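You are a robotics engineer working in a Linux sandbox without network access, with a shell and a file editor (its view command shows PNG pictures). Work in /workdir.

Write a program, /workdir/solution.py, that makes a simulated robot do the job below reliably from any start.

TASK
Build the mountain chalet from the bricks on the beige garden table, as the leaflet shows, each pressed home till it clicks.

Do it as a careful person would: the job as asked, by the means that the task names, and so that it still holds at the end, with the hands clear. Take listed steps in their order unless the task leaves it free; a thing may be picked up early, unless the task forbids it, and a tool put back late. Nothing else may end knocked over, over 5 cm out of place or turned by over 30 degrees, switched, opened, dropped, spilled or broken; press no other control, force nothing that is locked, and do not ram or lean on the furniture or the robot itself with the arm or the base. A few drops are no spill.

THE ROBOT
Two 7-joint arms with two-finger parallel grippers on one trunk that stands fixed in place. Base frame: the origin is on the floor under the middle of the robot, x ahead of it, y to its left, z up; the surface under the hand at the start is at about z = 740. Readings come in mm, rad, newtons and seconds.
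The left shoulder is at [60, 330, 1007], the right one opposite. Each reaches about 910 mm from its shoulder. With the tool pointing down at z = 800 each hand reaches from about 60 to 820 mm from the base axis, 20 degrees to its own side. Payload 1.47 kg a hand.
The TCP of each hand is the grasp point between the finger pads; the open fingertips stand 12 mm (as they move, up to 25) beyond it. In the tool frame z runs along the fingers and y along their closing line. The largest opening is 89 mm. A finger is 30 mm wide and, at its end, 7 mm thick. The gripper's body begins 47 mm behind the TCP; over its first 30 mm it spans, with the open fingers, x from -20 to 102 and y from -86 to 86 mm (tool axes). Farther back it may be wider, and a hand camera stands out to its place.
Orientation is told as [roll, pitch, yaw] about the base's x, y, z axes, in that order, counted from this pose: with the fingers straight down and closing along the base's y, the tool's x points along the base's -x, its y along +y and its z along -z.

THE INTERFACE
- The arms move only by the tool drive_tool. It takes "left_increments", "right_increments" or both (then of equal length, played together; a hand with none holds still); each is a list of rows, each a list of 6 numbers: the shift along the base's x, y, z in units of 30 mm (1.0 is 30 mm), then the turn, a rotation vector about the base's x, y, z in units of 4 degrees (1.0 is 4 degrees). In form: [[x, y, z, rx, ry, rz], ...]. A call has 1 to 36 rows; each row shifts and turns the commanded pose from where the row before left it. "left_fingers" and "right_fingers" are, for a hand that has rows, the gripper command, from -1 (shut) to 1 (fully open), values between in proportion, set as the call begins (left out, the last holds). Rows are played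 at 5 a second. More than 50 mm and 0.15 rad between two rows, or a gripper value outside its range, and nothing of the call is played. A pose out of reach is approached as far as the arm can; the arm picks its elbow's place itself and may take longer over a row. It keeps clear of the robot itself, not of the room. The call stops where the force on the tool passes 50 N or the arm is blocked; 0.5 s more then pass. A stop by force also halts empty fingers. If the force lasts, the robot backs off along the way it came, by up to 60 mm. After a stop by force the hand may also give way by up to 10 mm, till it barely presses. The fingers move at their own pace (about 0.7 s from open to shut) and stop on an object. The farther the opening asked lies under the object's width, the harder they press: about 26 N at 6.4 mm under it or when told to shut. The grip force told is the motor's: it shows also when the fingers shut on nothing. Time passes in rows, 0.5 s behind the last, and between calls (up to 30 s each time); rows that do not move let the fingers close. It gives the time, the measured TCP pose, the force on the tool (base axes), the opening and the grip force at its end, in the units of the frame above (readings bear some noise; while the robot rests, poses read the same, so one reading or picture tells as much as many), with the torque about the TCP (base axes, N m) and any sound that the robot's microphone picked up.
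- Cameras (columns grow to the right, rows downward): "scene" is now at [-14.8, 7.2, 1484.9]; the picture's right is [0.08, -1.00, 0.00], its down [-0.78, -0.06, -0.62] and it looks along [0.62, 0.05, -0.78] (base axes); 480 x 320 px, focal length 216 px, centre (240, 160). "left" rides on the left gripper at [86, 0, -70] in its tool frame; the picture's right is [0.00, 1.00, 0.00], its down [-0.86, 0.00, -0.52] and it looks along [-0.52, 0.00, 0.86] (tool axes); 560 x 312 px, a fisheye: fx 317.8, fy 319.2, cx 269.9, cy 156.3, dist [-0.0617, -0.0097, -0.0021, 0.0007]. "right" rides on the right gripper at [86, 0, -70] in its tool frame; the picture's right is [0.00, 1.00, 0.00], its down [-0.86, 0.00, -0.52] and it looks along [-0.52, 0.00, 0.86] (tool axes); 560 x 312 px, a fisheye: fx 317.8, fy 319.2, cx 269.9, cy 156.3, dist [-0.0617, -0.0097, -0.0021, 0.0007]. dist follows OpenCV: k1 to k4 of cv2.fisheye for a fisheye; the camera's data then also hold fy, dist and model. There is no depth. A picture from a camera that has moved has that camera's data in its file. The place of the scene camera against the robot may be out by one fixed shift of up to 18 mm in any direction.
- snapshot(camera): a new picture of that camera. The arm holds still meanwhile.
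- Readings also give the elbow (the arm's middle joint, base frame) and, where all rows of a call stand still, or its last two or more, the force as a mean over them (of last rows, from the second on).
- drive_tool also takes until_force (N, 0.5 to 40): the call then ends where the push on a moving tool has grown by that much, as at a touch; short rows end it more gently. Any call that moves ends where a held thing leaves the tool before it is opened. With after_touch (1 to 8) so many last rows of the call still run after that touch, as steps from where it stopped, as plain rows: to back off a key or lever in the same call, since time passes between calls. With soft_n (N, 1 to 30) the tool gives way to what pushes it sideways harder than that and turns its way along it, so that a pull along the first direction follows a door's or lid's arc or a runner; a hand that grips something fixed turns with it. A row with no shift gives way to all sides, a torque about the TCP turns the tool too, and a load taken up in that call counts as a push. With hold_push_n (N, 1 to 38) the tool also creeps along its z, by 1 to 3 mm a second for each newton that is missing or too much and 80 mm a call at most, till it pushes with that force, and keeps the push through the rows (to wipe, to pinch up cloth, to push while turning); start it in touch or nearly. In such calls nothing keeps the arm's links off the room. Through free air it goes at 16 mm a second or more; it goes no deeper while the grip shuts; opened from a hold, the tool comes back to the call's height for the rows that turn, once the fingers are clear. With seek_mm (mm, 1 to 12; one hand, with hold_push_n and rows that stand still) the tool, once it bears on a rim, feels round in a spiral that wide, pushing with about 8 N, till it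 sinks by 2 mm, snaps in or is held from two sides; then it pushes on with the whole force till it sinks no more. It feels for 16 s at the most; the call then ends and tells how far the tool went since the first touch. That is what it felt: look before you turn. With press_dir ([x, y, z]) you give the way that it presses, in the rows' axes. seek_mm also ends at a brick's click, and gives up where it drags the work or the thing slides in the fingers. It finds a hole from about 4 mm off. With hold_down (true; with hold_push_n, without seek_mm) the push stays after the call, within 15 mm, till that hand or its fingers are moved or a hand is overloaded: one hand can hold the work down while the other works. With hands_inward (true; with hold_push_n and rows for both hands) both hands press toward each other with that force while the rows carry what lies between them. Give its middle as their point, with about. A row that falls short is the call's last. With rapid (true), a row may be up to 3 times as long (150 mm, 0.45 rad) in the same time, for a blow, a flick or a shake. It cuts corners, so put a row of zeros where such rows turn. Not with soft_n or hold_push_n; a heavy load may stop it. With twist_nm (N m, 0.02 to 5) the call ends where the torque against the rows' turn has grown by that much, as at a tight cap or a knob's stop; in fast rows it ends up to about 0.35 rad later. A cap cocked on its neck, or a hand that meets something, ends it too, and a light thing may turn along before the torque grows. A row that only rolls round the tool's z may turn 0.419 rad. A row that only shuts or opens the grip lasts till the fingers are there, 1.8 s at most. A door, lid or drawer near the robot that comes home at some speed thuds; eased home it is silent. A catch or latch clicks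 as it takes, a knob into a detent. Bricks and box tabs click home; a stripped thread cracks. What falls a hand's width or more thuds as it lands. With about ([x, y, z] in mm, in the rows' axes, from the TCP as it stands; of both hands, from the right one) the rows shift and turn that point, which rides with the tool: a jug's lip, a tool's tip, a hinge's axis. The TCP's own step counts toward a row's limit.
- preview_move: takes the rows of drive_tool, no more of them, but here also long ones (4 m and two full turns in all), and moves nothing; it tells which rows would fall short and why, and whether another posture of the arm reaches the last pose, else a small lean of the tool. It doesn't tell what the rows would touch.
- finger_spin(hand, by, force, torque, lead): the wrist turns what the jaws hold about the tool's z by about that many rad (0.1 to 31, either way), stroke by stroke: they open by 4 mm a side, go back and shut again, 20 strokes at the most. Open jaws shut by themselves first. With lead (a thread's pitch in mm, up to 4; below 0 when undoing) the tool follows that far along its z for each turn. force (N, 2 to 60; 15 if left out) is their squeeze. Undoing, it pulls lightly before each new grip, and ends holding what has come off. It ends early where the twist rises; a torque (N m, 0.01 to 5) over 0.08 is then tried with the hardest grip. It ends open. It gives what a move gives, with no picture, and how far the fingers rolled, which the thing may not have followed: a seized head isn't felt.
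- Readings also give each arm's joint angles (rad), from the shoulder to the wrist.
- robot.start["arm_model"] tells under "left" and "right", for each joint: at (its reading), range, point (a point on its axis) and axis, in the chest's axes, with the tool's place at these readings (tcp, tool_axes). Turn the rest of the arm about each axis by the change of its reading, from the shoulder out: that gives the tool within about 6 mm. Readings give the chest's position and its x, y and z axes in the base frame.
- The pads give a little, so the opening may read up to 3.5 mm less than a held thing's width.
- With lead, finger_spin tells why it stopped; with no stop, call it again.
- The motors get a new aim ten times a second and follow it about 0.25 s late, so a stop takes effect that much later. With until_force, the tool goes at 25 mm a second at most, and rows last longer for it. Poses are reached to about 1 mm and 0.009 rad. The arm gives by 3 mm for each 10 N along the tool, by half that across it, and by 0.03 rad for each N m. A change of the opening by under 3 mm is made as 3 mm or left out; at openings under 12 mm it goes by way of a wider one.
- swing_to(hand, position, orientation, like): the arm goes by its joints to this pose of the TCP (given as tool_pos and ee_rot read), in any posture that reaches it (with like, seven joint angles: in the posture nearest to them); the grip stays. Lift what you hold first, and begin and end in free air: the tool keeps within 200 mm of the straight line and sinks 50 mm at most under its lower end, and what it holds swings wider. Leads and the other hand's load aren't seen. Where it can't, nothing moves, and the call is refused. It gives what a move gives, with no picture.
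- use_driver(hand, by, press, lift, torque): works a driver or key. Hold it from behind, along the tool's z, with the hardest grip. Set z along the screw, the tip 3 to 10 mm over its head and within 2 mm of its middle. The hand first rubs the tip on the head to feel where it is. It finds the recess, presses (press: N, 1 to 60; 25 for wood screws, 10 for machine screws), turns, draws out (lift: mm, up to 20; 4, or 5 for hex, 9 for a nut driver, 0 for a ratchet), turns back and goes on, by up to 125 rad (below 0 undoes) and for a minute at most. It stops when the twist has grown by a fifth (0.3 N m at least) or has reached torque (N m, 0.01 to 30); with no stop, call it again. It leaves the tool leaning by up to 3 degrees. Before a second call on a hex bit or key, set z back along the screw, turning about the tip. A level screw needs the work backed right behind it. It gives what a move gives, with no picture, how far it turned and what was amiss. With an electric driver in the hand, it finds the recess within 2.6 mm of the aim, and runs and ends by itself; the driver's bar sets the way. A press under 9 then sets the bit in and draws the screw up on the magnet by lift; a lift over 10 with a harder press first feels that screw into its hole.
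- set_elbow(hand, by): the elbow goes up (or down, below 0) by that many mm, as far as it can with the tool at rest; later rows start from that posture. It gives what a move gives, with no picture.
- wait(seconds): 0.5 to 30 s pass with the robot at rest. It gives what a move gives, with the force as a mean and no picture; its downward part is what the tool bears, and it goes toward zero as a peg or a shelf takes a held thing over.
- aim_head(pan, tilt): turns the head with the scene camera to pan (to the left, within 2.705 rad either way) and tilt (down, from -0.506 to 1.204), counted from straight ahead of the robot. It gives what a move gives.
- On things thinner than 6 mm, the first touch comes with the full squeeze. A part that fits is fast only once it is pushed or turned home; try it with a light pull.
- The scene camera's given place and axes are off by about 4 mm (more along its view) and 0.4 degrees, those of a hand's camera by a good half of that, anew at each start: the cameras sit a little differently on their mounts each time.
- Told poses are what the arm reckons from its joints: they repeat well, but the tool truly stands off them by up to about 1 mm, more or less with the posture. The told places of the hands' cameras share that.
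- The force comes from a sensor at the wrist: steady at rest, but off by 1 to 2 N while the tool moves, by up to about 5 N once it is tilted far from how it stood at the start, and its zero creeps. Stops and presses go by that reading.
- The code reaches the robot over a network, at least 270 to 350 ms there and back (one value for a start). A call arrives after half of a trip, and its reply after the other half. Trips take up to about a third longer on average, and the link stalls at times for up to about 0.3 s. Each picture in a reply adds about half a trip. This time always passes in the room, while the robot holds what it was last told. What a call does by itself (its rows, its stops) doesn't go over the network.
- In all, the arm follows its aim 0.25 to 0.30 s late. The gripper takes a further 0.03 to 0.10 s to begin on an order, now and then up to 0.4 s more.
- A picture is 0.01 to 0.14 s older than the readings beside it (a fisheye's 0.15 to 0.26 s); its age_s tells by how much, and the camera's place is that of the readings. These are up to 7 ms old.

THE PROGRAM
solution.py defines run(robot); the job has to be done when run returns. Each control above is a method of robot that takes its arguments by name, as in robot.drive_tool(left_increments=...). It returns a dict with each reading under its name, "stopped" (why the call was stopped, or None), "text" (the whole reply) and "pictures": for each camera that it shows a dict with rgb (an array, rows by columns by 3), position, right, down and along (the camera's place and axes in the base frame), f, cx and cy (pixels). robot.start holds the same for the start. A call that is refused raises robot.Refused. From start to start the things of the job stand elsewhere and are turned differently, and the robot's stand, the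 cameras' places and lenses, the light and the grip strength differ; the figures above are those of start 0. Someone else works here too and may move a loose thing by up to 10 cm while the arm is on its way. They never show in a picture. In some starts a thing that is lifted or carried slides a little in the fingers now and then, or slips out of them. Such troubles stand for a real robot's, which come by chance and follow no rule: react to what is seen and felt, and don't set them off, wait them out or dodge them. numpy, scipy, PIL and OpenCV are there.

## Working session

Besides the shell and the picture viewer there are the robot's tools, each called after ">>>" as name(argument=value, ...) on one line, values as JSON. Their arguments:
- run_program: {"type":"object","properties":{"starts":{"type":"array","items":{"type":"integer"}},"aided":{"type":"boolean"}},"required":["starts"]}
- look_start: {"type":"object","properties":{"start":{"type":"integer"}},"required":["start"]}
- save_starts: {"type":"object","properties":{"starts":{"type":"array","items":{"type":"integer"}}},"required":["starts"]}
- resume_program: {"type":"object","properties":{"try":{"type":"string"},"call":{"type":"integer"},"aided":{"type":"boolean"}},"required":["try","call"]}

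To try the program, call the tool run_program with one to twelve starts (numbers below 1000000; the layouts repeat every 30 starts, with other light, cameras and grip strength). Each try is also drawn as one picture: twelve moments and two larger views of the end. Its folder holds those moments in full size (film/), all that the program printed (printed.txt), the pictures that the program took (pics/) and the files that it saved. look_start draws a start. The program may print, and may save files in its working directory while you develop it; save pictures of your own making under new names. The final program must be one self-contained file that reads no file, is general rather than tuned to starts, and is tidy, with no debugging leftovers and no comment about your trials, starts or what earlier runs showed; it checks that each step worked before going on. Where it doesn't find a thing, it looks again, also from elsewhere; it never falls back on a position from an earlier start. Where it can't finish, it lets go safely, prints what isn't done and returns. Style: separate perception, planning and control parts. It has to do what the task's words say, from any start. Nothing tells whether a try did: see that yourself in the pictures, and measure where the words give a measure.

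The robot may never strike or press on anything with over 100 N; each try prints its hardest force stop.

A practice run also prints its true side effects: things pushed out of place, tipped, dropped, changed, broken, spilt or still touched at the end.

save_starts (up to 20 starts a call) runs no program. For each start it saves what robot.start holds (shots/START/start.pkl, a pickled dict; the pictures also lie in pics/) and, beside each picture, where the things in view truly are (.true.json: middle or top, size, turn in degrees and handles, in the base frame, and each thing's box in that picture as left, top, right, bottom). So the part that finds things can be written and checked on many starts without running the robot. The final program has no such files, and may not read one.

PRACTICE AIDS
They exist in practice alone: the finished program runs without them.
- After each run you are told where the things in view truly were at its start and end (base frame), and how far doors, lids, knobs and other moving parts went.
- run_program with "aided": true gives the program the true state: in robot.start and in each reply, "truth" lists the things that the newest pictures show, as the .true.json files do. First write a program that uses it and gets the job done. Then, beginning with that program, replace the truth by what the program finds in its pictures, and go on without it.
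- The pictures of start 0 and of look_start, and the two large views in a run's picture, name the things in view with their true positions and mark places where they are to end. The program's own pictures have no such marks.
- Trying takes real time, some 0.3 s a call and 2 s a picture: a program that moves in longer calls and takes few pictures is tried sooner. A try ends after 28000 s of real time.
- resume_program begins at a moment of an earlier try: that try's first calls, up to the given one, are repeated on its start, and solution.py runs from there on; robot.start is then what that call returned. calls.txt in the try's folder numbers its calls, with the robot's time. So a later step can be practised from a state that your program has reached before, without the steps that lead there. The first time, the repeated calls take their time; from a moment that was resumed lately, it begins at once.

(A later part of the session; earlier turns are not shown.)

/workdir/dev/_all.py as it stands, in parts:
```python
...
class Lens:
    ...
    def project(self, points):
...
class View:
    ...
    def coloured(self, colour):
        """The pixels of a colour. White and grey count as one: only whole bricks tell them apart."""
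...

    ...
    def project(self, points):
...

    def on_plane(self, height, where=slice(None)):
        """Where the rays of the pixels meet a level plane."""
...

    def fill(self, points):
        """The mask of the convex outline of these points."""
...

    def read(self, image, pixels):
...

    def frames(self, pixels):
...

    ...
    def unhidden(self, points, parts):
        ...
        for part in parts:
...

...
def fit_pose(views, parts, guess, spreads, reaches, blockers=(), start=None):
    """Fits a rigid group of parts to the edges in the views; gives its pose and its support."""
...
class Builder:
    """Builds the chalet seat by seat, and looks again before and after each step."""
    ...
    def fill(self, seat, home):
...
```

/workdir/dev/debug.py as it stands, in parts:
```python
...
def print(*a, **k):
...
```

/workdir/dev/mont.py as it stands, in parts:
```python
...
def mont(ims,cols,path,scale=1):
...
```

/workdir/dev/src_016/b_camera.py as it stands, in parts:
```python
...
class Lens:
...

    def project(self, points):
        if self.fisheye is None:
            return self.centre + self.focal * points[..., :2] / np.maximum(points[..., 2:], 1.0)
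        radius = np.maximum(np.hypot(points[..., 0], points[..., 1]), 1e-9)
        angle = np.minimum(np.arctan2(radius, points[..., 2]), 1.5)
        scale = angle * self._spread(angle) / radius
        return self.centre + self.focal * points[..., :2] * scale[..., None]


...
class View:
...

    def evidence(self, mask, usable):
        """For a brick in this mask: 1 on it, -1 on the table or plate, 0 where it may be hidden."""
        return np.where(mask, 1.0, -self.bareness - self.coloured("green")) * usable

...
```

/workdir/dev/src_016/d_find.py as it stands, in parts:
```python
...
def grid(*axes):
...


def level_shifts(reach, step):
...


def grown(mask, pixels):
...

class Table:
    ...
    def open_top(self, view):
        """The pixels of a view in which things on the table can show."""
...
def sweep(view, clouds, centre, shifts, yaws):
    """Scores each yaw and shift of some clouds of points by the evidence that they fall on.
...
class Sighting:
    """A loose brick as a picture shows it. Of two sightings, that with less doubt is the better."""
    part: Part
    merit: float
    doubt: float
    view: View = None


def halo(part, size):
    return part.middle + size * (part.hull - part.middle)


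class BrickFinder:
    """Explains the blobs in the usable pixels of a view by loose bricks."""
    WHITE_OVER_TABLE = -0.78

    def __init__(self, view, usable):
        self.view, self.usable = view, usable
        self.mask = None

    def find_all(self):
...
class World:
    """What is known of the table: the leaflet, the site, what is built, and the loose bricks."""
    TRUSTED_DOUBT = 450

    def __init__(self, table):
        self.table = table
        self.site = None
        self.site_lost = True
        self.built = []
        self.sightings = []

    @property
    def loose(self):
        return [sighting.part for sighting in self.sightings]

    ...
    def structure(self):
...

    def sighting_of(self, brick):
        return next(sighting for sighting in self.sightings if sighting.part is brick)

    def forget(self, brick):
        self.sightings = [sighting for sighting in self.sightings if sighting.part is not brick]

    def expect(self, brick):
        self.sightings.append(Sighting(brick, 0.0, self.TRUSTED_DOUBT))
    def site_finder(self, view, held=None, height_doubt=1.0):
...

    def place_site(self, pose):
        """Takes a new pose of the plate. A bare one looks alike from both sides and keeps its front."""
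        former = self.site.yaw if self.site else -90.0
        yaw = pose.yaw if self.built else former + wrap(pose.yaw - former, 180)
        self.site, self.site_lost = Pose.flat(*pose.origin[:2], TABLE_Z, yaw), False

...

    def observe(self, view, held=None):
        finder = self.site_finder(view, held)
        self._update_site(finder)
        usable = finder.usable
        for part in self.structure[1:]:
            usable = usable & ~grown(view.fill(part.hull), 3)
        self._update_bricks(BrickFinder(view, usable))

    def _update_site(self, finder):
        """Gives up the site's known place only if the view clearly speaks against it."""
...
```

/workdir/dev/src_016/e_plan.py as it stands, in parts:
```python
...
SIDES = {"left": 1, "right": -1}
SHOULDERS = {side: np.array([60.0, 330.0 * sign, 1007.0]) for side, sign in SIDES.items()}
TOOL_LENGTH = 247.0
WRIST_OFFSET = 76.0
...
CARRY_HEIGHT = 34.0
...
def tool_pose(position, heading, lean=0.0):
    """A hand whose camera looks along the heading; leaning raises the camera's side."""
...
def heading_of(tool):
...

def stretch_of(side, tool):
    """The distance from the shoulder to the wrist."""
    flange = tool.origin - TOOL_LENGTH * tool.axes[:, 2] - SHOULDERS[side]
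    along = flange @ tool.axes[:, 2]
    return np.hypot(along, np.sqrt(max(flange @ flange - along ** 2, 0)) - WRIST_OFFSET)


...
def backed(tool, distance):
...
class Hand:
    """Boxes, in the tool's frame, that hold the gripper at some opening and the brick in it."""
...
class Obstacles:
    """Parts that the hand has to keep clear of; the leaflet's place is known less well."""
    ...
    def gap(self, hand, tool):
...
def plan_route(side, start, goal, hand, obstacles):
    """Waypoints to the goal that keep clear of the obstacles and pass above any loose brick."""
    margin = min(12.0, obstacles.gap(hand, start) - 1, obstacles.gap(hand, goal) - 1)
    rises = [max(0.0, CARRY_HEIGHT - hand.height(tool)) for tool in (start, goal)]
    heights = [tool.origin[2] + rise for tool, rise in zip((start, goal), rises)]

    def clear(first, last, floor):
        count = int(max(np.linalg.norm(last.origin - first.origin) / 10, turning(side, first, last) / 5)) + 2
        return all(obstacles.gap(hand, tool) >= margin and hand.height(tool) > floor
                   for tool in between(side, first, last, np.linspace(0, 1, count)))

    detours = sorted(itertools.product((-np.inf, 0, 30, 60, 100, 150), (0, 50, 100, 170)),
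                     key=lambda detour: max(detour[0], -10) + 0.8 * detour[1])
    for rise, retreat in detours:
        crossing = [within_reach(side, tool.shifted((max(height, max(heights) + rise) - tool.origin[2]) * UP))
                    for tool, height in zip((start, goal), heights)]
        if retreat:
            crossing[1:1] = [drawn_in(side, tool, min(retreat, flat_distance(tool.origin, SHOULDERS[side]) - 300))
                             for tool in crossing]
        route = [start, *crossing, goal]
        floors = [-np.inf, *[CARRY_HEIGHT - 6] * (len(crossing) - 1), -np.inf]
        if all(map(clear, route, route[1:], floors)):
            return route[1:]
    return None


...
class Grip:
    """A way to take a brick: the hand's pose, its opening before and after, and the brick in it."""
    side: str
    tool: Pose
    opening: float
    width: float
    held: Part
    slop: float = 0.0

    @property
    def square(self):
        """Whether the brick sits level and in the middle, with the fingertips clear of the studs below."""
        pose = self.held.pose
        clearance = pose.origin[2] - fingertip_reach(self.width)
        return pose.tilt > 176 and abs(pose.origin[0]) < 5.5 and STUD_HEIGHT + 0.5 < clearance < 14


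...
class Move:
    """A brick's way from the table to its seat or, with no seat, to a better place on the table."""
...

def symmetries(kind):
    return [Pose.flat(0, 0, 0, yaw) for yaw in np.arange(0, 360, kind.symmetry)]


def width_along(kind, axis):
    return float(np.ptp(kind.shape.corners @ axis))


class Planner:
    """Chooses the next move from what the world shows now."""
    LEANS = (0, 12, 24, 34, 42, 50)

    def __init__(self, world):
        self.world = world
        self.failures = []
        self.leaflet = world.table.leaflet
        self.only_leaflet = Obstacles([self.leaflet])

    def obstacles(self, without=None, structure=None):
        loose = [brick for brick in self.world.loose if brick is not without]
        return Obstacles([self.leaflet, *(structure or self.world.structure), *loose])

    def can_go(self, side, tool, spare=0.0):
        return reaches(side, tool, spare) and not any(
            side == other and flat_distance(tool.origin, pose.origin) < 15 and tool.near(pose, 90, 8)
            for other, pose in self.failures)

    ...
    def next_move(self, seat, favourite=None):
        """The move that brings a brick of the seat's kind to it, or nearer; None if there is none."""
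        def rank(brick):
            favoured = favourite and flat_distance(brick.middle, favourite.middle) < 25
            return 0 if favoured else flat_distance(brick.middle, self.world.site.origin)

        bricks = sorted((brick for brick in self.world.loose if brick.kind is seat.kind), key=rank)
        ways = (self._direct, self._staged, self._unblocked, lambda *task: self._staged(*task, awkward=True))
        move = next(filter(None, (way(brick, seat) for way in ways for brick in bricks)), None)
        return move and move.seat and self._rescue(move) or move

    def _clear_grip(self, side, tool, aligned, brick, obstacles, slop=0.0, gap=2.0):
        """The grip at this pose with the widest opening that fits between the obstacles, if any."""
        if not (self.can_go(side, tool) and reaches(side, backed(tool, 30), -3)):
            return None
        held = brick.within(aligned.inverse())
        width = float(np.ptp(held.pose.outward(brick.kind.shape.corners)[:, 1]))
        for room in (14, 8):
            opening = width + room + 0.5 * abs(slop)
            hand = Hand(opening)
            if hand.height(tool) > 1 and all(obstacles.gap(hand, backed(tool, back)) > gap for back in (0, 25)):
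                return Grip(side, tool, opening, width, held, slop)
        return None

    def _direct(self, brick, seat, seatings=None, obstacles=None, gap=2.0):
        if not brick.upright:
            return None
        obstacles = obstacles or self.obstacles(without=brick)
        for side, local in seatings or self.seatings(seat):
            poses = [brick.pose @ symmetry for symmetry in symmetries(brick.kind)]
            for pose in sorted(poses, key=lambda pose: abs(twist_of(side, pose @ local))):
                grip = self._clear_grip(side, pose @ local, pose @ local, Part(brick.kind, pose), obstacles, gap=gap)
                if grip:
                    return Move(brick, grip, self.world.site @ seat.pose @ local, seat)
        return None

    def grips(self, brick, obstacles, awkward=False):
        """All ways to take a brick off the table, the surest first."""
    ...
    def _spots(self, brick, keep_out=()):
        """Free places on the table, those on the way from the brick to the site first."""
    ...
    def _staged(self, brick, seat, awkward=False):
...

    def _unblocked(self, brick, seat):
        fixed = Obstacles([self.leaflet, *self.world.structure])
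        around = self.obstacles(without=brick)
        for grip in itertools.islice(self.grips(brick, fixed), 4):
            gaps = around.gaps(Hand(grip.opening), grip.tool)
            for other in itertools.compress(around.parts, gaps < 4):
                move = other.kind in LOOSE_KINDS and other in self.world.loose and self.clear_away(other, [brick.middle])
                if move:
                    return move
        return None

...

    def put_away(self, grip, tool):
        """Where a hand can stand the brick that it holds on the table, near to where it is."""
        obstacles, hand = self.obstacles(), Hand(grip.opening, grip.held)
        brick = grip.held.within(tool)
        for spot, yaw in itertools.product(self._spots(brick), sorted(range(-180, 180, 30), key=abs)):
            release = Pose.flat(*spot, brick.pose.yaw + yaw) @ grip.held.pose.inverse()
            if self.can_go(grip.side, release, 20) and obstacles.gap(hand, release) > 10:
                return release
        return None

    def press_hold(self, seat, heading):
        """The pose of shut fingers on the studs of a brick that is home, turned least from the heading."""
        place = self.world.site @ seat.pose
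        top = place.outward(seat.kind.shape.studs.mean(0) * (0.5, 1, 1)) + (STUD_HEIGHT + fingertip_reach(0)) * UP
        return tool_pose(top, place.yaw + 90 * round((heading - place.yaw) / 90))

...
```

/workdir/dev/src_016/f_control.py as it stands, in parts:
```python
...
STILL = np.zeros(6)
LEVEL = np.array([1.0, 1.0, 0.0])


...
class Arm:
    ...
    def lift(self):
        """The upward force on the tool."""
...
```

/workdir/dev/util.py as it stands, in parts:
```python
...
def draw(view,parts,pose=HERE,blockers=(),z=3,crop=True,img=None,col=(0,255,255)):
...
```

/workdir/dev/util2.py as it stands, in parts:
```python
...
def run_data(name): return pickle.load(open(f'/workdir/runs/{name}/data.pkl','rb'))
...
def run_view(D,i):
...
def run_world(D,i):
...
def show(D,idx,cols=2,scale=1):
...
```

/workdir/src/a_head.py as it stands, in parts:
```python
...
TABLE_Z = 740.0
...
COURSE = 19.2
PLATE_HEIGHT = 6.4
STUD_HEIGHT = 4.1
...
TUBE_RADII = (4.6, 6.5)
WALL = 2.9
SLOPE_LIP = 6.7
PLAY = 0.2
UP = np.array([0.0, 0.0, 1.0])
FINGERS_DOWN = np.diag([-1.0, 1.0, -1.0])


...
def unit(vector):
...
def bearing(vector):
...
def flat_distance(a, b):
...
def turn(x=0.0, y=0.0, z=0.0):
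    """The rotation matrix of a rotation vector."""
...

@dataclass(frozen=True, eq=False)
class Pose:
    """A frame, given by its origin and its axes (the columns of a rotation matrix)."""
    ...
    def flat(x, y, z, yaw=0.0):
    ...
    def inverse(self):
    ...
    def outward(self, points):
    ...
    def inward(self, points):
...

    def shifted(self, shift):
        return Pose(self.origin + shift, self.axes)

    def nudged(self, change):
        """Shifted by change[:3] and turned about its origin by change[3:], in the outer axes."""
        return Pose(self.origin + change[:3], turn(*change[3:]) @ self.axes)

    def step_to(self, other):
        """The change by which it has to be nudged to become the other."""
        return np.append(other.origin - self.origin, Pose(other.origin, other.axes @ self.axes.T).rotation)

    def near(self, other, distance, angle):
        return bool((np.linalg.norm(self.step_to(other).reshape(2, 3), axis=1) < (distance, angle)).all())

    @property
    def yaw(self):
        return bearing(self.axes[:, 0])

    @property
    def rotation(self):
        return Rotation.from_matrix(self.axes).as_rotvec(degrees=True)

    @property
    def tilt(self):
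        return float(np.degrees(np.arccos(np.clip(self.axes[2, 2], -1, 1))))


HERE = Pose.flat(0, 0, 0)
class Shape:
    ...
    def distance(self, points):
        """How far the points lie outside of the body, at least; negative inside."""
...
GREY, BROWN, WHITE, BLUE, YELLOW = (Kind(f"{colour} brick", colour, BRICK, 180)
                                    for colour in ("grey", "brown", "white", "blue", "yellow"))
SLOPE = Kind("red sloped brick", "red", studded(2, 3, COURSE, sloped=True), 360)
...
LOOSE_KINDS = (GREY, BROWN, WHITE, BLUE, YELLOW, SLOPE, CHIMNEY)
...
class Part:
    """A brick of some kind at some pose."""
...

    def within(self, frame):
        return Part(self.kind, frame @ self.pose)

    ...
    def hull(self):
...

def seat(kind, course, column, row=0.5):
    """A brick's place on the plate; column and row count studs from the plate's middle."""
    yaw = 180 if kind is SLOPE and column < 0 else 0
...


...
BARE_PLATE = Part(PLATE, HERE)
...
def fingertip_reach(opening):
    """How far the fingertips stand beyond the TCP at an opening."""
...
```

View /workdir/v/m.png

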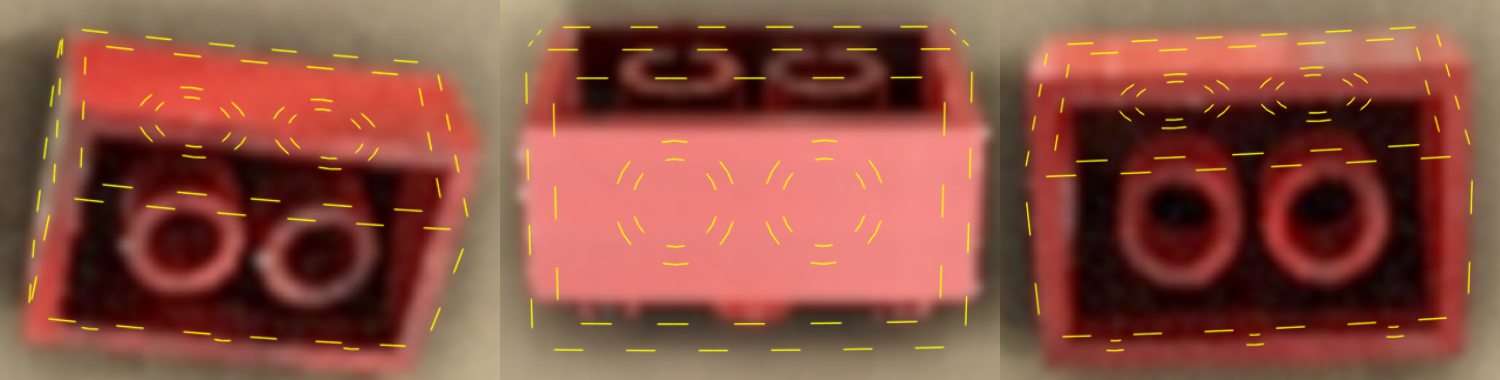

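```bash
cd /workdir && python - <<'EOF'
p='src/d_find.py'; s=open(p).read()
old=s[s.index('class BrickFinder:'):s.index('@dataclass(frozen=True, eq=False)\nclass SiteFit')]
new='''def overlap(view, mask, usable, part):
    """How well a brick's outline and the blob in a mask agree; gloss may hide some of its colour."""
    inside = np.flatnonzero(view.fill(part.hull) & usable)
    own = mask.flat[inside]
    if own.sum() <= 0.4 * len(inside):
        return 0.0
    spill = np.count_nonzero(view.fill(halo(part, 1.5)) & mask) - own.sum()
    return np.where(own, 1.0, 0.6 * (1 - view.bareness.flat[inside])).sum() / (len(inside) + spill)


class BrickFinder:
    """Explains the blobs in the usable pixels of a view by bricks that stand on the table."""
    WHITE_OVER_TABLE = -0.78

    def __init__(self, view, usable):
        self.view, self.usable = view, usable
        self.mask = None

    def find_all(self):
        ground = self.view.on_plane(TABLE_Z + COURSE / 2)
        scale = self.view.lens.focal[0] / np.linalg.norm(ground - self.view.camera.origin, axis=-1)
        unexplained = self.usable.copy()
        for colour in ("red", "blue", "yellow", "brown", "grey"):
            self.mask = self.view.coloured(colour) & unexplained
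            untried = cv2.medianBlur(self.mask.astype(np.uint8), 7)
            while (depth := cv2.distanceTransform(untried, cv2.DIST_L2, 3) / scale).max() > 6:
                seed = ground[np.unravel_index(depth.argmax(), depth.shape)]
                fits = [self._fit(guess) for guess in self._guesses(colour, seed)]
                best = max(fits, key=lambda fit: fit.merit, default=None)
                if best and best.merit > 0.9:
                    yield best
                    unexplained &= ~grown(self.view.fill(best.part.hull), 2)
                    self.mask &= unexplained
                untried &= unexplained & (np.linalg.norm(ground - seed, axis=-1) > 18)

    def _guesses(self, colour, seed):
        """The likeliest poses, for each kind of this colour, of a brick that covers the seed."""
        spot = np.append(seed[:2], TABLE_Z)
        shifts = level_shifts(21, 3)
        evidence = self.view.evidence(self.mask, self.usable)
        for kind in (kind for kind in LOOSE_KINDS if kind.colour == colour):
            yaws = np.arange(0, kind.symmetry, 15)
            scores = sweep(self.view, [(evidence, kind.shape.wire)], spot, shifts, yaws)
            guesses = [Part(kind, Pose(spot + shifts[row > row.max() - 0.02].mean(0), turn(z=yaw)))
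                       for yaw, row in zip(yaws, scores)]
            rating = np.array([overlap(self.view, self.mask, self.usable, guess) for guess in guesses])
            peaks = (rating >= np.roll(rating, 1)) & (rating >= np.roll(rating, -1)) & (rating > 0.45)
            yield from (guesses[index] for index in np.argsort(-rating * peaks)[:min(3, peaks.sum())])

    def _fit(self, guess):
        pose, support = fit_pose([self.view], [Part(guess.kind, HERE)], guess.pose,
                                 (5, 5, 0, 0, 0, 12), (4, 2.5, 1.5, 1))
        part = Part(guess.kind, pose)
        merit = support + overlap(self.view, self.mask, self.usable, part)
        if part.kind is GREY and merit > support and self._whiteness(part) > self.WHITE_OVER_TABLE:
            part = Part(WHITE, pose)
        return Sighting(part, merit, self.doubt(part) / np.clip(merit / 1.4, 0.1, 1) ** 4, self.view)

    def doubt(self, part):
        """The distance of a brick from the camera, made larger if its outline does not all show."""
        pixels = self.view.project(halo(part, 1.4))
        clearness = np.mean(self.view.frames(pixels) & self.view.read(self.usable, pixels))
        return np.linalg.norm(part.middle - self.view.camera.origin) / max(clearness, 0.1) ** 4

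    def _whiteness(self, part):
        around = self.view.whiteness[self.view.fill(halo(part, 2.2)) & self.view.coloured("table")]
        own = self.view.whiteness[self.view.fill(part.hull) & self.mask]
        return np.median(own) - (np.median(around) if len(around) else 0.0)


class StrayFinder:
    """Finds, in several views, a brick of a known kind that may lie any way up and on other things."""
    SPACE = (np.arange(280, 1000, 7.0), np.arange(-700, 700, 7.0), np.arange(TABLE_Z + 8, TABLE_Z + 150, 7.0))
    TURNS = Rotation.from_euler("yxz", grid(range(0, 360, 15), range(-90, 91, 15), range(0, 360, 15)),
                                degrees=True).as_matrix()
    CELL = 2.0

    def __init__(self, kind, table, structure, loose):
        self.kind, self.table, self.structure, self.loose = kind, table, structure, loose
        self.views, self.blobs = [], []
        self.votes = 0

    def add(self, view):
        """Takes in a view; its blob is what has the brick's colour and belongs to nothing known."""
        own, usable = view.coloured(self.kind.colour), self.table.open_top(view)
        alike = [part for part in self.structure if own[view.fill(part.hull)].sum() > 0 and same_colour(part.kind, self.kind)]
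        for part in (*alike, *self.loose):
            usable &= ~grown(view.fill(part.hull), 2)
        self.views.append(view)
        self.blobs.append((own & usable, usable))
        votes = self._evidence(-1, grid(*self.SPACE)).reshape([len(axis) for axis in self.SPACE])
        self.votes = self.votes + ndimage.gaussian_filter(votes, 0.9, mode="nearest")

    def _evidence(self, index, points):
        """How much a view speaks for the brick's filling each of the points."""
        view = self.views[index]
        values = view.read(np.pad(view.evidence(*self.blobs[index])[1:-1, 1:-1], 1), view.project(points))
        claimed = np.flatnonzero(values > 0)
        values[claimed] *= view.unhidden(points[claimed], self.structure)
        return values

    def spot(self, near):
        """Where the brick most likely lies, and how many of the views show it there."""
        cells = grid(*self.SPACE)
        votes = self.votes.ravel()
        cost = (cells[:, 2] - TABLE_Z) / 400 + np.linalg.norm(cells[:, :2] - near[:2], axis=1) / 300
        best = np.where(votes > 0.6, votes - cost, -np.inf).argmax()
        return (cells[best], votes[best]) if votes[best] > 0.6 else (near, 0.0)

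    def fit(self, spot):
        """The brick near the spot, with the merit of its pose."""
        fits = [self._refined(guess) for guess in self._guesses(spot)]
        best = max(fits, key=lambda fit: fit[1])[0]
        middle = Pose(self.kind.shape.height / 2 * UP, np.eye(3))
        flips = [middle @ Pose(np.zeros(3), turn(*180 * axis)) @ middle.inverse() for axis in np.eye(3)]
        return max([*fits, *(self._refined(Part(self.kind, best.pose @ flip)) for flip in flips)], key=lambda fit: fit[1])

    def _guesses(self, spot):
        """Lets the brick, in each of its turns, climb to where the views speak most for it."""
        steps = np.arange(-32, 33) * self.CELL
        cells = spot + grid(steps, steps, steps)
        room = np.mean([self._evidence(index, cells) for index in range(len(self.views))], axis=0)
        room[cells[:, 2] < TABLE_Z - 1] = -1
        for part in self.structure:
            room[part.kind.shape.distance(part.pose.inward(cells)) < -1] = -1
        room = ndimage.gaussian_filter(room.reshape([len(steps)] * 3), 0.8).ravel().astype(np.float32)
        strides = np.array([len(steps) ** 2, len(steps), 1])
        middle = self.kind.shape.height / 2 * UP
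        points = np.vstack([self.kind.shape.wire, self.kind.shape.faces[::9]]) - middle
        offsets = np.round(points @ self.TURNS.transpose(0, 2, 1) / self.CELL).astype(int) @ strides
        places, moves = np.full(len(offsets), len(room) // 2), np.concatenate([[0], strides, -strides])
        for stride in (2, 2, 2, 2, 2, 1, 1, 1):
            scores = np.array([room[(places + stride * move)[:, None] + offsets].mean(1) for move in moves])
            places += stride * moves[scores.argmax(0)]
        guesses = [Part(self.kind, Pose(cells[places[index]] - self.TURNS[index] @ middle, self.TURNS[index]))
                   for index in np.argsort(-scores.max(0))[:300]]
        distinct = []
        for guess in sorted(guesses, key=self._overlap, reverse=True):
            if not any((guess.pose @ symmetry).near(other.pose, 6, 12)
                       for other in distinct for symmetry in symmetries(self.kind)):
                distinct.append(guess)
                if len(distinct) == 20:
                    break
        return distinct

    def _overlap(self, part):
        return np.mean([overlap(view, *blob, part) for view, blob in zip(self.views, self.blobs)])

    def _refined(self, guess):
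        pose = guess.pose
        for reaches in ((4, 3, 2), (1.5, 1, 0.8)):
            pose, support = fit_pose(self.views, [Part(self.kind, HERE)], pose, (4, 4, 4, 8, 8, 8), reaches,
                                     [*self.structure, *self.loose])
        return Part(self.kind, pose), support + self._overlap(Part(self.kind, pose))


'''
s=s.replace(old,new)
s=s.replace("if own[view.fill(part.hull)].sum() > 0 and same_colour(part.kind, self.kind)]","if same_colour(part.kind, self.kind)]")
s=s.replace('''def halo(part, size):''','''def same_colour(kind, other):
    return kind.colour == other.colour or {kind.colour, other.colour} == {"white", "grey"}


def halo(part, size):''')
open(p,'w').write(s)
p='src/e_plan.py'; s=open(p).read()
sym='''def symmetries(kind):
    return [Pose.flat(0, 0, 0, yaw) for yaw in np.arange(0, 360, kind.symmetry)]


'''
s=s.replace(sym,'')
open(p,'w').write(s)
p='src/a_head.py'; s=open(p).read()
s=s.replace('def seat(kind, course',sym+'def seat(kind, course')
open(p,'w').write(s)
EOF
cd dev && cat > t31.py <<'EOF'
from util2 import *
D=run_data('016_start109')
w=run_world(D,90)
vs=[run_view(D,i) for i in (90,91,92)]
F=StrayFinder(SLOPE,w.table,w.structure,[])
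near=np.array([600,73,740.])
for v in vs:
    t=time.time();F.add(v); spot,n=F.spot(near); print(spot,n,time.time()-t)
t=time.time();G=F._guesses(spot);print(time.time()-t)
for g in G[:20]:
    r,m=F._refined(g); print(g.middle,round(g.pose.tilt),round(F._overlap(g),2),'->',r.middle,round(r.pose.tilt),round(r.pose.yaw),round(m,2))
t=time.time();b,m=F.fit(spot);print(b.middle,b.pose.tilt,b.pose.yaw,m,b.hull[:,2].min(),time.time()-t)
ims=[cv2.resize(draw(v,[Part(SLOPE,HERE)],b.pose,z=5),(500,380)) for v in vs[:3]]
mont(ims,3,'/workdir/v/m.png',1)
EOF
python t31.py
```

```text
[609. 126. 748.] 0.98828614 0.11984109878540039
[609. 126. 748.] 1.9426427 0.09254002571105957
[609. 126. 748.] 2.9065955 0.08870601654052734
1.4293696880340576
[609. 126. 750.] 135 0.91 -> [609.51 127.09 747.73] 140 10 1.71
[609. 126. 748.] 150 0.9 -> [608.77 126.05 746.6 ] 153 -165 1.16
[609. 126. 748.] 150 0.89 -> [609.51 127.08 747.74] 140 10 1.71
[611. 128. 752.] 133 0.88 -> [609.55 127.04 747.82] 140 10 1.71
[609. 126. 750.] 135 0.88 -> [609.51 127.08 747.73] 140 10 1.71
[611. 126. 752.] 0 0.88 -> [610.14 127.02 750.24] 3 10 1.25
[611. 126. 752.] 147 0.88 -> [609.51 127.08 747.74] 140 10 1.71
[611. 128. 754.] 15 0.88 -> [610.48 127.78 751.4 ] 15 15 1.17
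[609. 126. 748.] 165 0.88 -> [609.21 127.16 746.23] 163 -171 1.27
[609. 128. 748.] 150 0.88 -> [609.29 127.82 748.53] 145 -180 1.11
[609. 128. 748.] 150 0.87 -> [609.51 127.08 747.74] 139 10 1.71
[611. 126. 754.] 15 0.86 -> [610.93 126.98 752.04] 14 4 1.2
[609. 126. 752.] 15 0.86 -> [608.16 126.47 752.78] 16 9 1.15
[609. 126. 752.] 147 0.86 -> [608.62 126.07 749.54] 145 -164 1.13
[609. 128. 748.] 165 0.86 -> [609.18 127.23 746.21] 163 -171 1.27
[609. 126. 752.] 0 0.86 -> [609.1  126.72 749.99] 5 4 1.14
[611. 126. 754.] 133 0.86 -> [609.55 127.12 747.82] 140 10 1.7
[607. 126. 750.] 135 0.86 -> [607.62 126.12 750.65] 138 -169 1.15
[609. 126. 752.] 147 0.86 -> [609.03 127.14 750.44] 144 174 1.13
[611. 126. 752.] 147 0.85 -> [609.94 127.62 750.4 ] 144 11 1.26
[609.51 127.09 747.73] 139.53628685975926 9.753633010700373 1.7147072720141514 739.4236930112896 2.6335620880126953
```

View /workdir/v/m.png

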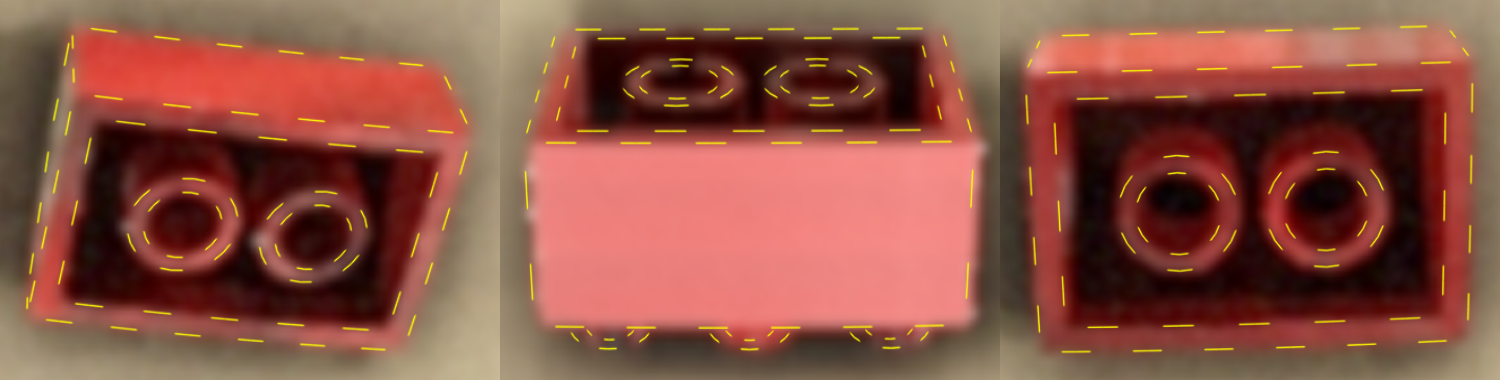

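```bash
cd /workdir
python - <<'EOF'
p='src/a_head.py'; s=open(p).read()
s=s.replace("WALL = 2.9","WALL = 3.2")
s=s.replace('''    @property
    def upright(self):
        return self.pose.tilt < 5

''','''    @property
    def standing(self):
        return self.pose.tilt < 6 and self.pose.origin[2] < TABLE_Z + 3

    def on_table(self):
        return Part(self.kind, Pose.flat(*self.middle[:2], TABLE_Z, self.pose.yaw))

''')
s=s.replace('''UP = np.array([0.0, 0.0, 1.0])
''','''UP = np.array([0.0, 0.0, 1.0])
LEVEL = np.array([1.0, 1.0, 0.0])
''')
open(p,'w').write(s)
p='src/f_control.py'; s=open(p).read()
s=s.replace('''LEVEL = np.array([1.0, 1.0, 0.0])
''','')
open(p,'w').write(s)

p='src/d_find.py'; s=open(p).read()
old=s[s.index('class StrayFinder:'):s.index('@dataclass(frozen=True, eq=False)\nclass SiteFit')]
new='''class StrayFinder:
    """Finds, in several views, a brick of a known kind that may lie any way up and on other things."""
    SPACE = (np.arange(280, 1000, 7.0), np.arange(-700, 700, 7.0), np.arange(8, 150, 7.0) + TABLE_Z)
    TURNS = Rotation.from_euler("yxz", grid(range(0, 360, 15), range(-90, 91, 15), range(0, 360, 15)),
                                degrees=True).as_matrix()
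    CELL = 2.0

    def __init__(self, kind, table, structure, loose):
        self.kind, self.table, self.structure, self.loose = kind, table, structure, loose
        self.middle = Pose(kind.shape.height / 2 * UP, np.eye(3))
        self.blobs = []
        self.votes = 0.0

    def add(self, view):
        """Takes in a view. Its blob is what has the brick's colour and belongs to nothing known."""
        usable = self.table.open_top(view)
        for part in (*self.loose, *(part for part in self.structure if same_colour(part.kind, self.kind))):
            usable &= ~grown(view.fill(part.hull), 2)
        self.blobs.append(Blob(view, view.coloured(self.kind.colour) & usable, usable))
        votes = self._evidence(self.blobs[-1], grid(*self.SPACE)).reshape([len(axis) for axis in self.SPACE])
        self.votes = self.votes + ndimage.gaussian_filter(votes, 0.9, mode="nearest").ravel()

    def _evidence(self, blob, points):
        """How much a blob speaks for the brick's filling each of the points."""
        values = blob.view.read(np.pad(blob.evidence[1:-1, 1:-1], 1), blob.view.project(points))
        claimed = np.flatnonzero(values > 0)
        values[claimed] *= blob.view.unhidden(points[claimed], self.structure)
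        return values

    def spot(self, near):
        """Where the brick most likely lies, and about how many of the views show it there."""
        cells = grid(*self.SPACE)
        cost = (cells[:, 2] - TABLE_Z) / 400 + np.linalg.norm(cells[:, :2] - near[:2], axis=1) / 300
        best = np.where(self.votes > 0.6, self.votes - cost, -np.inf).argmax()
        return (cells[best], self.votes[best]) if self.votes[best] > 0.6 else (near, 0.0)

    def fit(self, spot):
        """The brick near the spot, with its merit. Its outline is much alike when turned over."""
        self.blobs = [blob for blob in self.blobs if self._evidence(blob, spot + self.kind.shape.wire).max() > 0]
        fits = [self._refined(pose) for pose in self._guesses(spot)]
        centred = max(fits, key=lambda fit: fit.merit).part.pose @ self.middle
        fits += [self._refined(centred @ Pose(np.zeros(3), turn(*180 * axis)) @ self.middle.inverse())
                 for axis in np.eye(3)]
        return max(fits, key=lambda fit: fit.merit)

    def _guesses(self, spot):
        """Lets the brick, in each of its turns, climb to where the views speak most for it."""
        steps = np.arange(-32, 33) * self.CELL
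        cells = spot + grid(steps, steps, steps)
        room = np.mean([self._evidence(blob, cells) for blob in self.blobs], axis=0)
        room[cells[:, 2] < TABLE_Z - 1] = -1
        for part in self.structure:
            room[part.kind.shape.distance(part.pose.inward(cells)) < -1] = -1
        room = ndimage.gaussian_filter(room.reshape([len(steps)] * 3), 0.8).ravel()
        strides = np.array([len(steps) ** 2, len(steps), 1])
        points = self.middle.inward(np.vstack([self.kind.shape.wire, self.kind.shape.faces[::9]]))
        offsets = np.round(points @ self.TURNS.transpose(0, 2, 1) / self.CELL).astype(int) @ strides
        places, moves = np.full(len(offsets), len(room) // 2), np.concatenate([[0], strides, -strides])
        for stride in (2, 2, 2, 2, 2, 1, 1, 1):
            scores = np.array([room[(places + stride * move)[:, None] + offsets].mean(1) for move in moves])
            places += stride * moves[scores.argmax(0)]
        poses = [Pose(cells[places[index]], self.TURNS[index]) @ self.middle.inverse()
                 for index in np.argsort(-scores.max(0))[:500]]
        distinct = []
        for pose in sorted(poses, key=self._overlap, reverse=True):
            if len(distinct) < 40 and not any((pose @ symmetry).near(other, 8, 18)
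                                              for other in distinct for symmetry in symmetries(self.kind)):
                distinct.append(pose)
        return distinct

    def _overlap(self, pose):
        return np.mean([blob.overlap(Part(self.kind, pose)) for blob in self.blobs])

    def _refined(self, pose):
        for reaches in ((4, 3, 2), (1.5, 1, 0.8)):
            pose, support = fit_pose([blob.view for blob in self.blobs], [Part(self.kind, HERE)], pose,
                                     (4, 4, 4, 8, 8, 8), reaches, [*self.structure, *self.loose])
        return Sighting(Part(self.kind, pose), support + self._overlap(pose))


'''
s=s.replace(old,new)
old=s[s.index('def overlap(view'):s.index('class BrickFinder:')]
new='''class Blob:
    """The pixels of a brick's colour among those of a view in which it can show."""

    def __init__(self, view, mask, usable):
        self.view, self.mask, self.usable = view, mask, usable
        self.evidence = np.where(mask, 1.0, -view.bareness - view.coloured("green")) * usable

    def overlap(self, part):
        """How well a brick's outline and the blob agree; gloss may hide some of its colour."""
        inside = np.flatnonzero(self.view.fill(part.hull) & self.usable)
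        own = self.mask.flat[inside]
        if own.sum() <= 0.4 * len(inside):
            return 0.0
        spill = np.count_nonzero(self.view.fill(halo(part, 1.5)) & self.mask) - own.sum()
        return np.where(own, 1.0, 0.6 * (1 - self.view.bareness.flat[inside])).sum() / (len(inside) + spill)


'''
s=s.replace(old,new)
s=s.replace('''        self.view, self.usable = view, usable
        self.mask = None
''','''        self.view, self.usable = view, usable
''')
s=s.replace('''            self.mask = self.view.coloured(colour) & unexplained
            untried = cv2.medianBlur(self.mask.astype(np.uint8), 7)
''','''            untried = cv2.medianBlur((self.view.coloured(colour) & unexplained).astype(np.uint8), 7)
''')
s=s.replace('''                fits = [self._fit(guess) for guess in self._guesses(colour, seed)]
''','''                blob = Blob(self.view, self.view.coloured(colour) & unexplained, self.usable)
                fits = [self._fit(blob, guess) for guess in self._guesses(blob, colour, seed)]
''')
s=s.replace('''                    self.mask &= unexplained
''','')
s=s.replace("def _guesses(self, colour, seed):","def _guesses(self, blob, colour, seed):")
s=s.replace('''        evidence = self.view.evidence(self.mask, self.usable)
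        for kind''','''        for kind''')
s=s.replace("sweep(self.view, [(evidence, kind.shape.wire)]","sweep(self.view, [(blob.evidence, kind.shape.wire)]")
s=s.replace("[overlap(self.view, self.mask, self.usable, guess) for","[blob.overlap(guess) for")
s=s.replace("def _fit(self, guess):\n        pose, support = fit_pose([self.view], [Part(guess","def _fit(self, blob, guess):\n        pose, support = fit_pose([self.view], [Part(guess")
s=s.replace("merit = support + overlap(self.view, self.mask, self.usable, part)","merit = support + blob.overlap(part)")
s=s.replace("self._whiteness(part) >","self._whiteness(blob, part) >").replace("def _whiteness(self, part):","def _whiteness(self, blob, part):").replace("self.view.fill(part.hull) & self.mask]","self.view.fill(part.hull) & blob.mask]")
s=s.replace('''    merit: float
    doubt: float
    view: View = None''','''    merit: float
    doubt: float = 0.0
    view: View = None''')
s=s.replace('''    """What is known of the table: the leaflet, the site, what is built, and the loose bricks."""''','''    """What is known of the table: the leaflet, the site, what is built, and the loose bricks.

    A stray is a brick that has fallen or been missed, and is not known to stand on the table.
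    """''')
s=s.replace('''        self.sightings = []

    @property
    def loose''','''        self.sightings = []
        self.strays = []

    @property
    def loose''')
s=s.replace('''        self.sightings = [sighting for sighting in self.sightings if sighting.part is not brick]
''','''        self.sightings = [sighting for sighting in self.sightings if sighting.part is not brick]
        self.strays = [stray for stray in self.strays if stray is not brick]
''')
s=s.replace('''    def place_site(self, pose):''','''    def stray_finder(self, kind):
        return StrayFinder(kind, self.table, self.structure, self.loose)

    def place_site(self, pose):''')
s=s.replace('''    def observe(self, view, held=None):
        finder = self.site_finder(view, held)
        self._update_site(finder)
        usable = finder.usable
        for part in self.structure[1:]:''','''    def observe(self, view):
        finder = self.site_finder(view)
        self._update_site(finder)
        usable = finder.usable
        for part in (*self.structure[1:], *self.strays):''')
open(p,'w').write(s)

p='src/b_camera.py'; s=open(p).read()
old=s[s.index('    def evidence(self, mask, usable):'):s.index('    def project(self, points):\n        return self.lens.project')]
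s=s.replace(old,'')
open(p,'w').write(s)

p='src/e_plan.py'; s=open(p).read()
s=s.replace('''def stretch_of(side, tool):
    """The distance from the shoulder to the wrist."""
    flange = tool.origin - TOOL_LENGTH * tool.axes[:, 2] - SHOULDERS[side]
    along = flange @ tool.axes[:, 2]
    return np.hypot(along, np.sqrt(max(flange @ flange - along ** 2, 0)) - WRIST_OFFSET)
''','''def wrist_of(side, tool):
    """The wrist's middle: it stands off the tool's axis, toward the shoulder."""
    return tool.outward(WRIST_OFFSET * unit(LEVEL * tool.inward(SHOULDERS[side])) - TOOL_LENGTH * UP)


def stretch_of(side, tool):
    return float(np.linalg.norm(wrist_of(side, tool) - SHOULDERS[side]))
''')
s=s.replace('''    margin = min(12.0, obstacles.gap(hand, start) - 1, obstacles.gap(hand, goal) - 1)
''','''    leaving, arriving = (min(12.0, obstacles.gap(hand, tool) - 1) for tool in (start, goal))
    passing = min(max(leaving, 5.0), max(arriving, 2.0))
''')
s=s.replace("def clear(first, last, floor):","def clear(first, last, margin, floor):")
s=s.replace('''        floors = [-np.inf, *[CARRY_HEIGHT - 6] * (len(crossing) - 1), -np.inf]
        if all(map(clear, route, route[1:], floors)):''','''        margins = [min(leaving, passing), *[passing] * (len(crossing) - 1), min(passing, arriving)]
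        floors = [-np.inf, *[CARRY_HEIGHT - 6] * (len(crossing) - 1), -np.inf]
        if all(map(clear, route, route[1:], margins, floors)):''')
s=s.replace('''def width_along(kind, axis):
    return float(np.ptp(kind.shape.corners @ axis))
''','''def width_along(kind, axis):
    return float(np.ptp(kind.shape.hull @ axis))


def turns_left(brick):
    """How often a brick that is let go like this has yet to be turned over till it stands."""
    on_lip = brick.kind is SLOPE and brick.pose.axes[2, 0] < -0.3
    return 0 if brick.pose.tilt < 55 else 1 if abs(brick.pose.tilt - 90) < 18 and not on_lip else 2


def laying(grip, lean):
    """The tool with this lean that has its brick as low over the origin as it can, and a cost.

    The cost grows with how far the brick then tips and drops when it is let go.
    """
    tool = tool_pose(TABLE_Z * UP, 0, lean)
    brick = grip.held.within(tool)
    rise = TABLE_Z - brick.hull[:, 2].min()
    drop = max(0.0, 1 - Hand(grip.opening).height(tool) - rise)
    tipping = abs(brick.pose.tilt - (0, 90, brick.pose.tilt)[turns_left(brick)])
    return tool.shifted((rise + drop) * UP - LEVEL * brick.middle), tipping / 10 + drop / 2 + abs(lean) / 15
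''')
s=s.replace('''    LEANS = (0, 12, 24, 34, 42, 50)
''','''    LEANS = (0, 12, 24, 34, 42, 50)
    TURNING_LEANS = (0, 15, -15, 30, -25, 45, -32, 56)
''')
s=s.replace('''        loose = [brick for brick in self.world.loose if brick is not without]
''','''        loose = [brick for brick in (*self.world.loose, *self.world.strays) if brick is not without]
''')
s=s.replace('''        return reaches(side, tool, spare) and not any(
''','''        wrist = wrist_of(side, tool)
        floor = self.world.height if flat_distance(wrist, self.world.site.origin) < 130 else COURSE
        return reaches(side, tool, spare) and wrist[2] > TABLE_Z + floor + 70 and not any(
''')
s=s.replace("width = float(np.ptp(held.pose.outward(brick.kind.shape.corners)[:, 1]))","width = float(np.ptp(held.hull[:, 1]))")
s=s.replace('''        if not brick.upright:
            return None
''','')
s=s.replace('''        ways = (self._direct, self._staged, self._unblocked, lambda *task: self._staged(*task, awkward=True))
''','''        ways = (self._direct, self._staged, lambda brick, _: self._unblocked(brick, self.grips),
                lambda *task: self._staged(*task, awkward=True))
''')
s=s.replace('''    def _unblocked(self, brick, seat):
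        fixed = Obstacles([self.leaflet, *self.world.structure])
        around = self.obstacles(without=brick)
        for grip in itertools.islice(self.grips(brick, fixed), 4):''','''    def _unblocked(self, brick, grips):
        """A move that takes away a loose brick which is in the way of the grips on this one."""
        fixed = Obstacles([self.leaflet, *self.world.structure])
        around = self.obstacles(without=brick)
        for grip in itertools.islice(grips(brick, fixed), 4):''')
s=s.replace("move = other.kind in LOOSE_KINDS and other in self.world.loose and self","move = other in self.world.loose and self")
old=s[s.index('    def put_away(self, grip, tool):'):s.index('    def press_hold(')]
new='''    def _holds(self, brick, obstacles):
        """All ways to take a brick that lies anyhow, closing along one of its edges; the surest first."""
        options = []
        for axis, sign, lean, across, depth, side in itertools.product(
                range(3), (1, -1), self.TURNING_LEANS, (0, -8, 8), (4, -1), SIDES):
            line = sign * brick.pose.axes[:, axis]
            roll = np.degrees(np.arcsin(np.clip(line[2], -1, 1)))
            axes = turn(z=bearing(line) - 90) @ turn(x=roll) @ turn(y=lean) @ FINGERS_DOWN
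            reach = fingertip_reach(width_along(brick.kind, np.eye(3)[axis]))
            tool = Pose(Pose(brick.middle, axes).outward((across, 0, depth - reach)), axes)
            if abs(roll) < 38 and reaches(side, tool):
                uneven = axis == 2 or axis == 0 and brick.kind is SLOPE
                cost = abs(lean) / 15 + abs(across) / 3 + (depth < 0) + 3 * uneven + stretch_of(side, tool) / 300
                options.append((cost, side, tool))
        for cost, side, tool in sorted(options, key=lambda option: option[0]):
            grip = self._clear_grip(side, tool, tool, brick, obstacles)
            if grip:
                yield replace(grip, cost=cost)

    def _releases(self, grip, tool, brick):
        """The places on the open table, near to a brick, for a tool as it is laying its own."""
        obstacles, hand = self.obstacles(without=brick), Hand(grip.opening, grip.held)
        for spot, yaw in itertools.product(self._spots(brick), sorted(range(-180, 180, 30), key=abs)):
            release = Pose.flat(*spot[:2], 0, heading_of(grip.tool) + yaw) @ tool
            if self.can_go(grip.side, release, 20) and all(
                    obstacles.gap(hand, backed(release, back)) > 12 for back in (0, 30, 60)):
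                yield release

    def put_away(self, grip, tool):
        """Where a hand can lay down the brick that it holds, as nearly upright as it can."""
        layings = sorted((laying(grip, lean) for lean in self.TURNING_LEANS),
                         key=lambda option: (turns_left(grip.held.within(option[0])), option[1]))
        releases = (self._releases(grip, option[0], grip.held.within(tool)) for option in layings)
        return next(itertools.chain.from_iterable(releases), None)

    def _turned_over(self, brick, obstacles):
        options = []
        for grip, lean in itertools.product(self._holds(brick, obstacles), self.TURNING_LEANS):
            tool, cost = laying(grip, lean)
            left = turns_left(grip.held.within(tool))
            if left < max(turns_left(brick), 1):
                options.append(((left, grip.cost + cost), grip, tool))
        moves = (Move(brick, grip, release) for _, grip, tool in sorted(options, key=lambda option: option[0])[:10]
                 for release in self._releases(grip, tool, brick))
        return next(moves, None)

    def righting(self, brick):
        """A move that stands a stray brick on the open table, or is a step toward that.

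        If it cannot be turned over where it lies, it is first carried to a place where it can.
        """
        obstacles = self.obstacles(without=brick)
        move = self._turned_over(brick, obstacles)
        if move:
            return move
        for grip in itertools.islice(self._holds(brick, obstacles), 3):
            tool, _ = laying(grip, np.degrees(np.arcsin(-grip.tool.axes[2, 0])))
            for release in itertools.islice(self._releases(grip, tool, brick), 0, 400, 11):
                laid = grip.held.within(release)
                if self._turned_over(laid.shifted((TABLE_Z - laid.hull[:, 2].min()) * UP), obstacles):
                    return Move(brick, grip, release)
        return self._unblocked(brick, self._holds)

'''
s=s.replace(old,new)
s=s.replace('''    slop: float = 0.0

''','''    slop: float = 0.0
    cost: float = 0.0

''')
open(p,'w').write(s)
p='src/a_head.py'; s=open(p).read()
s=s.replace('''    def within(self, frame):
''','''    def shifted(self, shift):
        return Part(self.kind, self.pose.shifted(shift))

    def within(self, frame):
''')
open(p,'w').write(s)
p='src/d_find.py'; s=open(p).read()
s=s.replace('''    def sighting_of(self, brick):''','''    @property
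    def height(self):
        """How high the house is by now."""
        return PLATE_HEIGHT + STUD_HEIGHT + max((seat.pose.origin[2] + COURSE - PLATE_HEIGHT for seat in self.built), default=0)

    def sighting_of(self, brick):''')
s=s.replace('''        return PLATE_HEIGHT + STUD_HEIGHT + max((seat.pose.origin[2] + COURSE - PLATE_HEIGHT for seat in self.built), default=0)''','''        return (BARE_PLATE, *self.built)[-1].hull[:, 2].max()''')
open(p,'w').write(s)
EOF
grep -n "upright" src/*.py dev/debug.py
```

```text
src/e_plan.py:422:        """Where a hand can lay down the brick that it holds, as nearly upright as it can."""
dev/debug.py:46:_wrap(World, "observe", lambda r, dt, s, v, *a: _log(f"  observe {dt:.1f}s n{len(s.sightings)} lost{s.site_lost} new:", [f"{q.part.kind.name.split()[0]}{q.part.pose.origin[:2].round().astype(int).tolist()}{'' if q.part.upright else 'T'} m{q.merit:.2f} d{q.doubt:.0f}" for q in s.sightings if q.view is v]))
```

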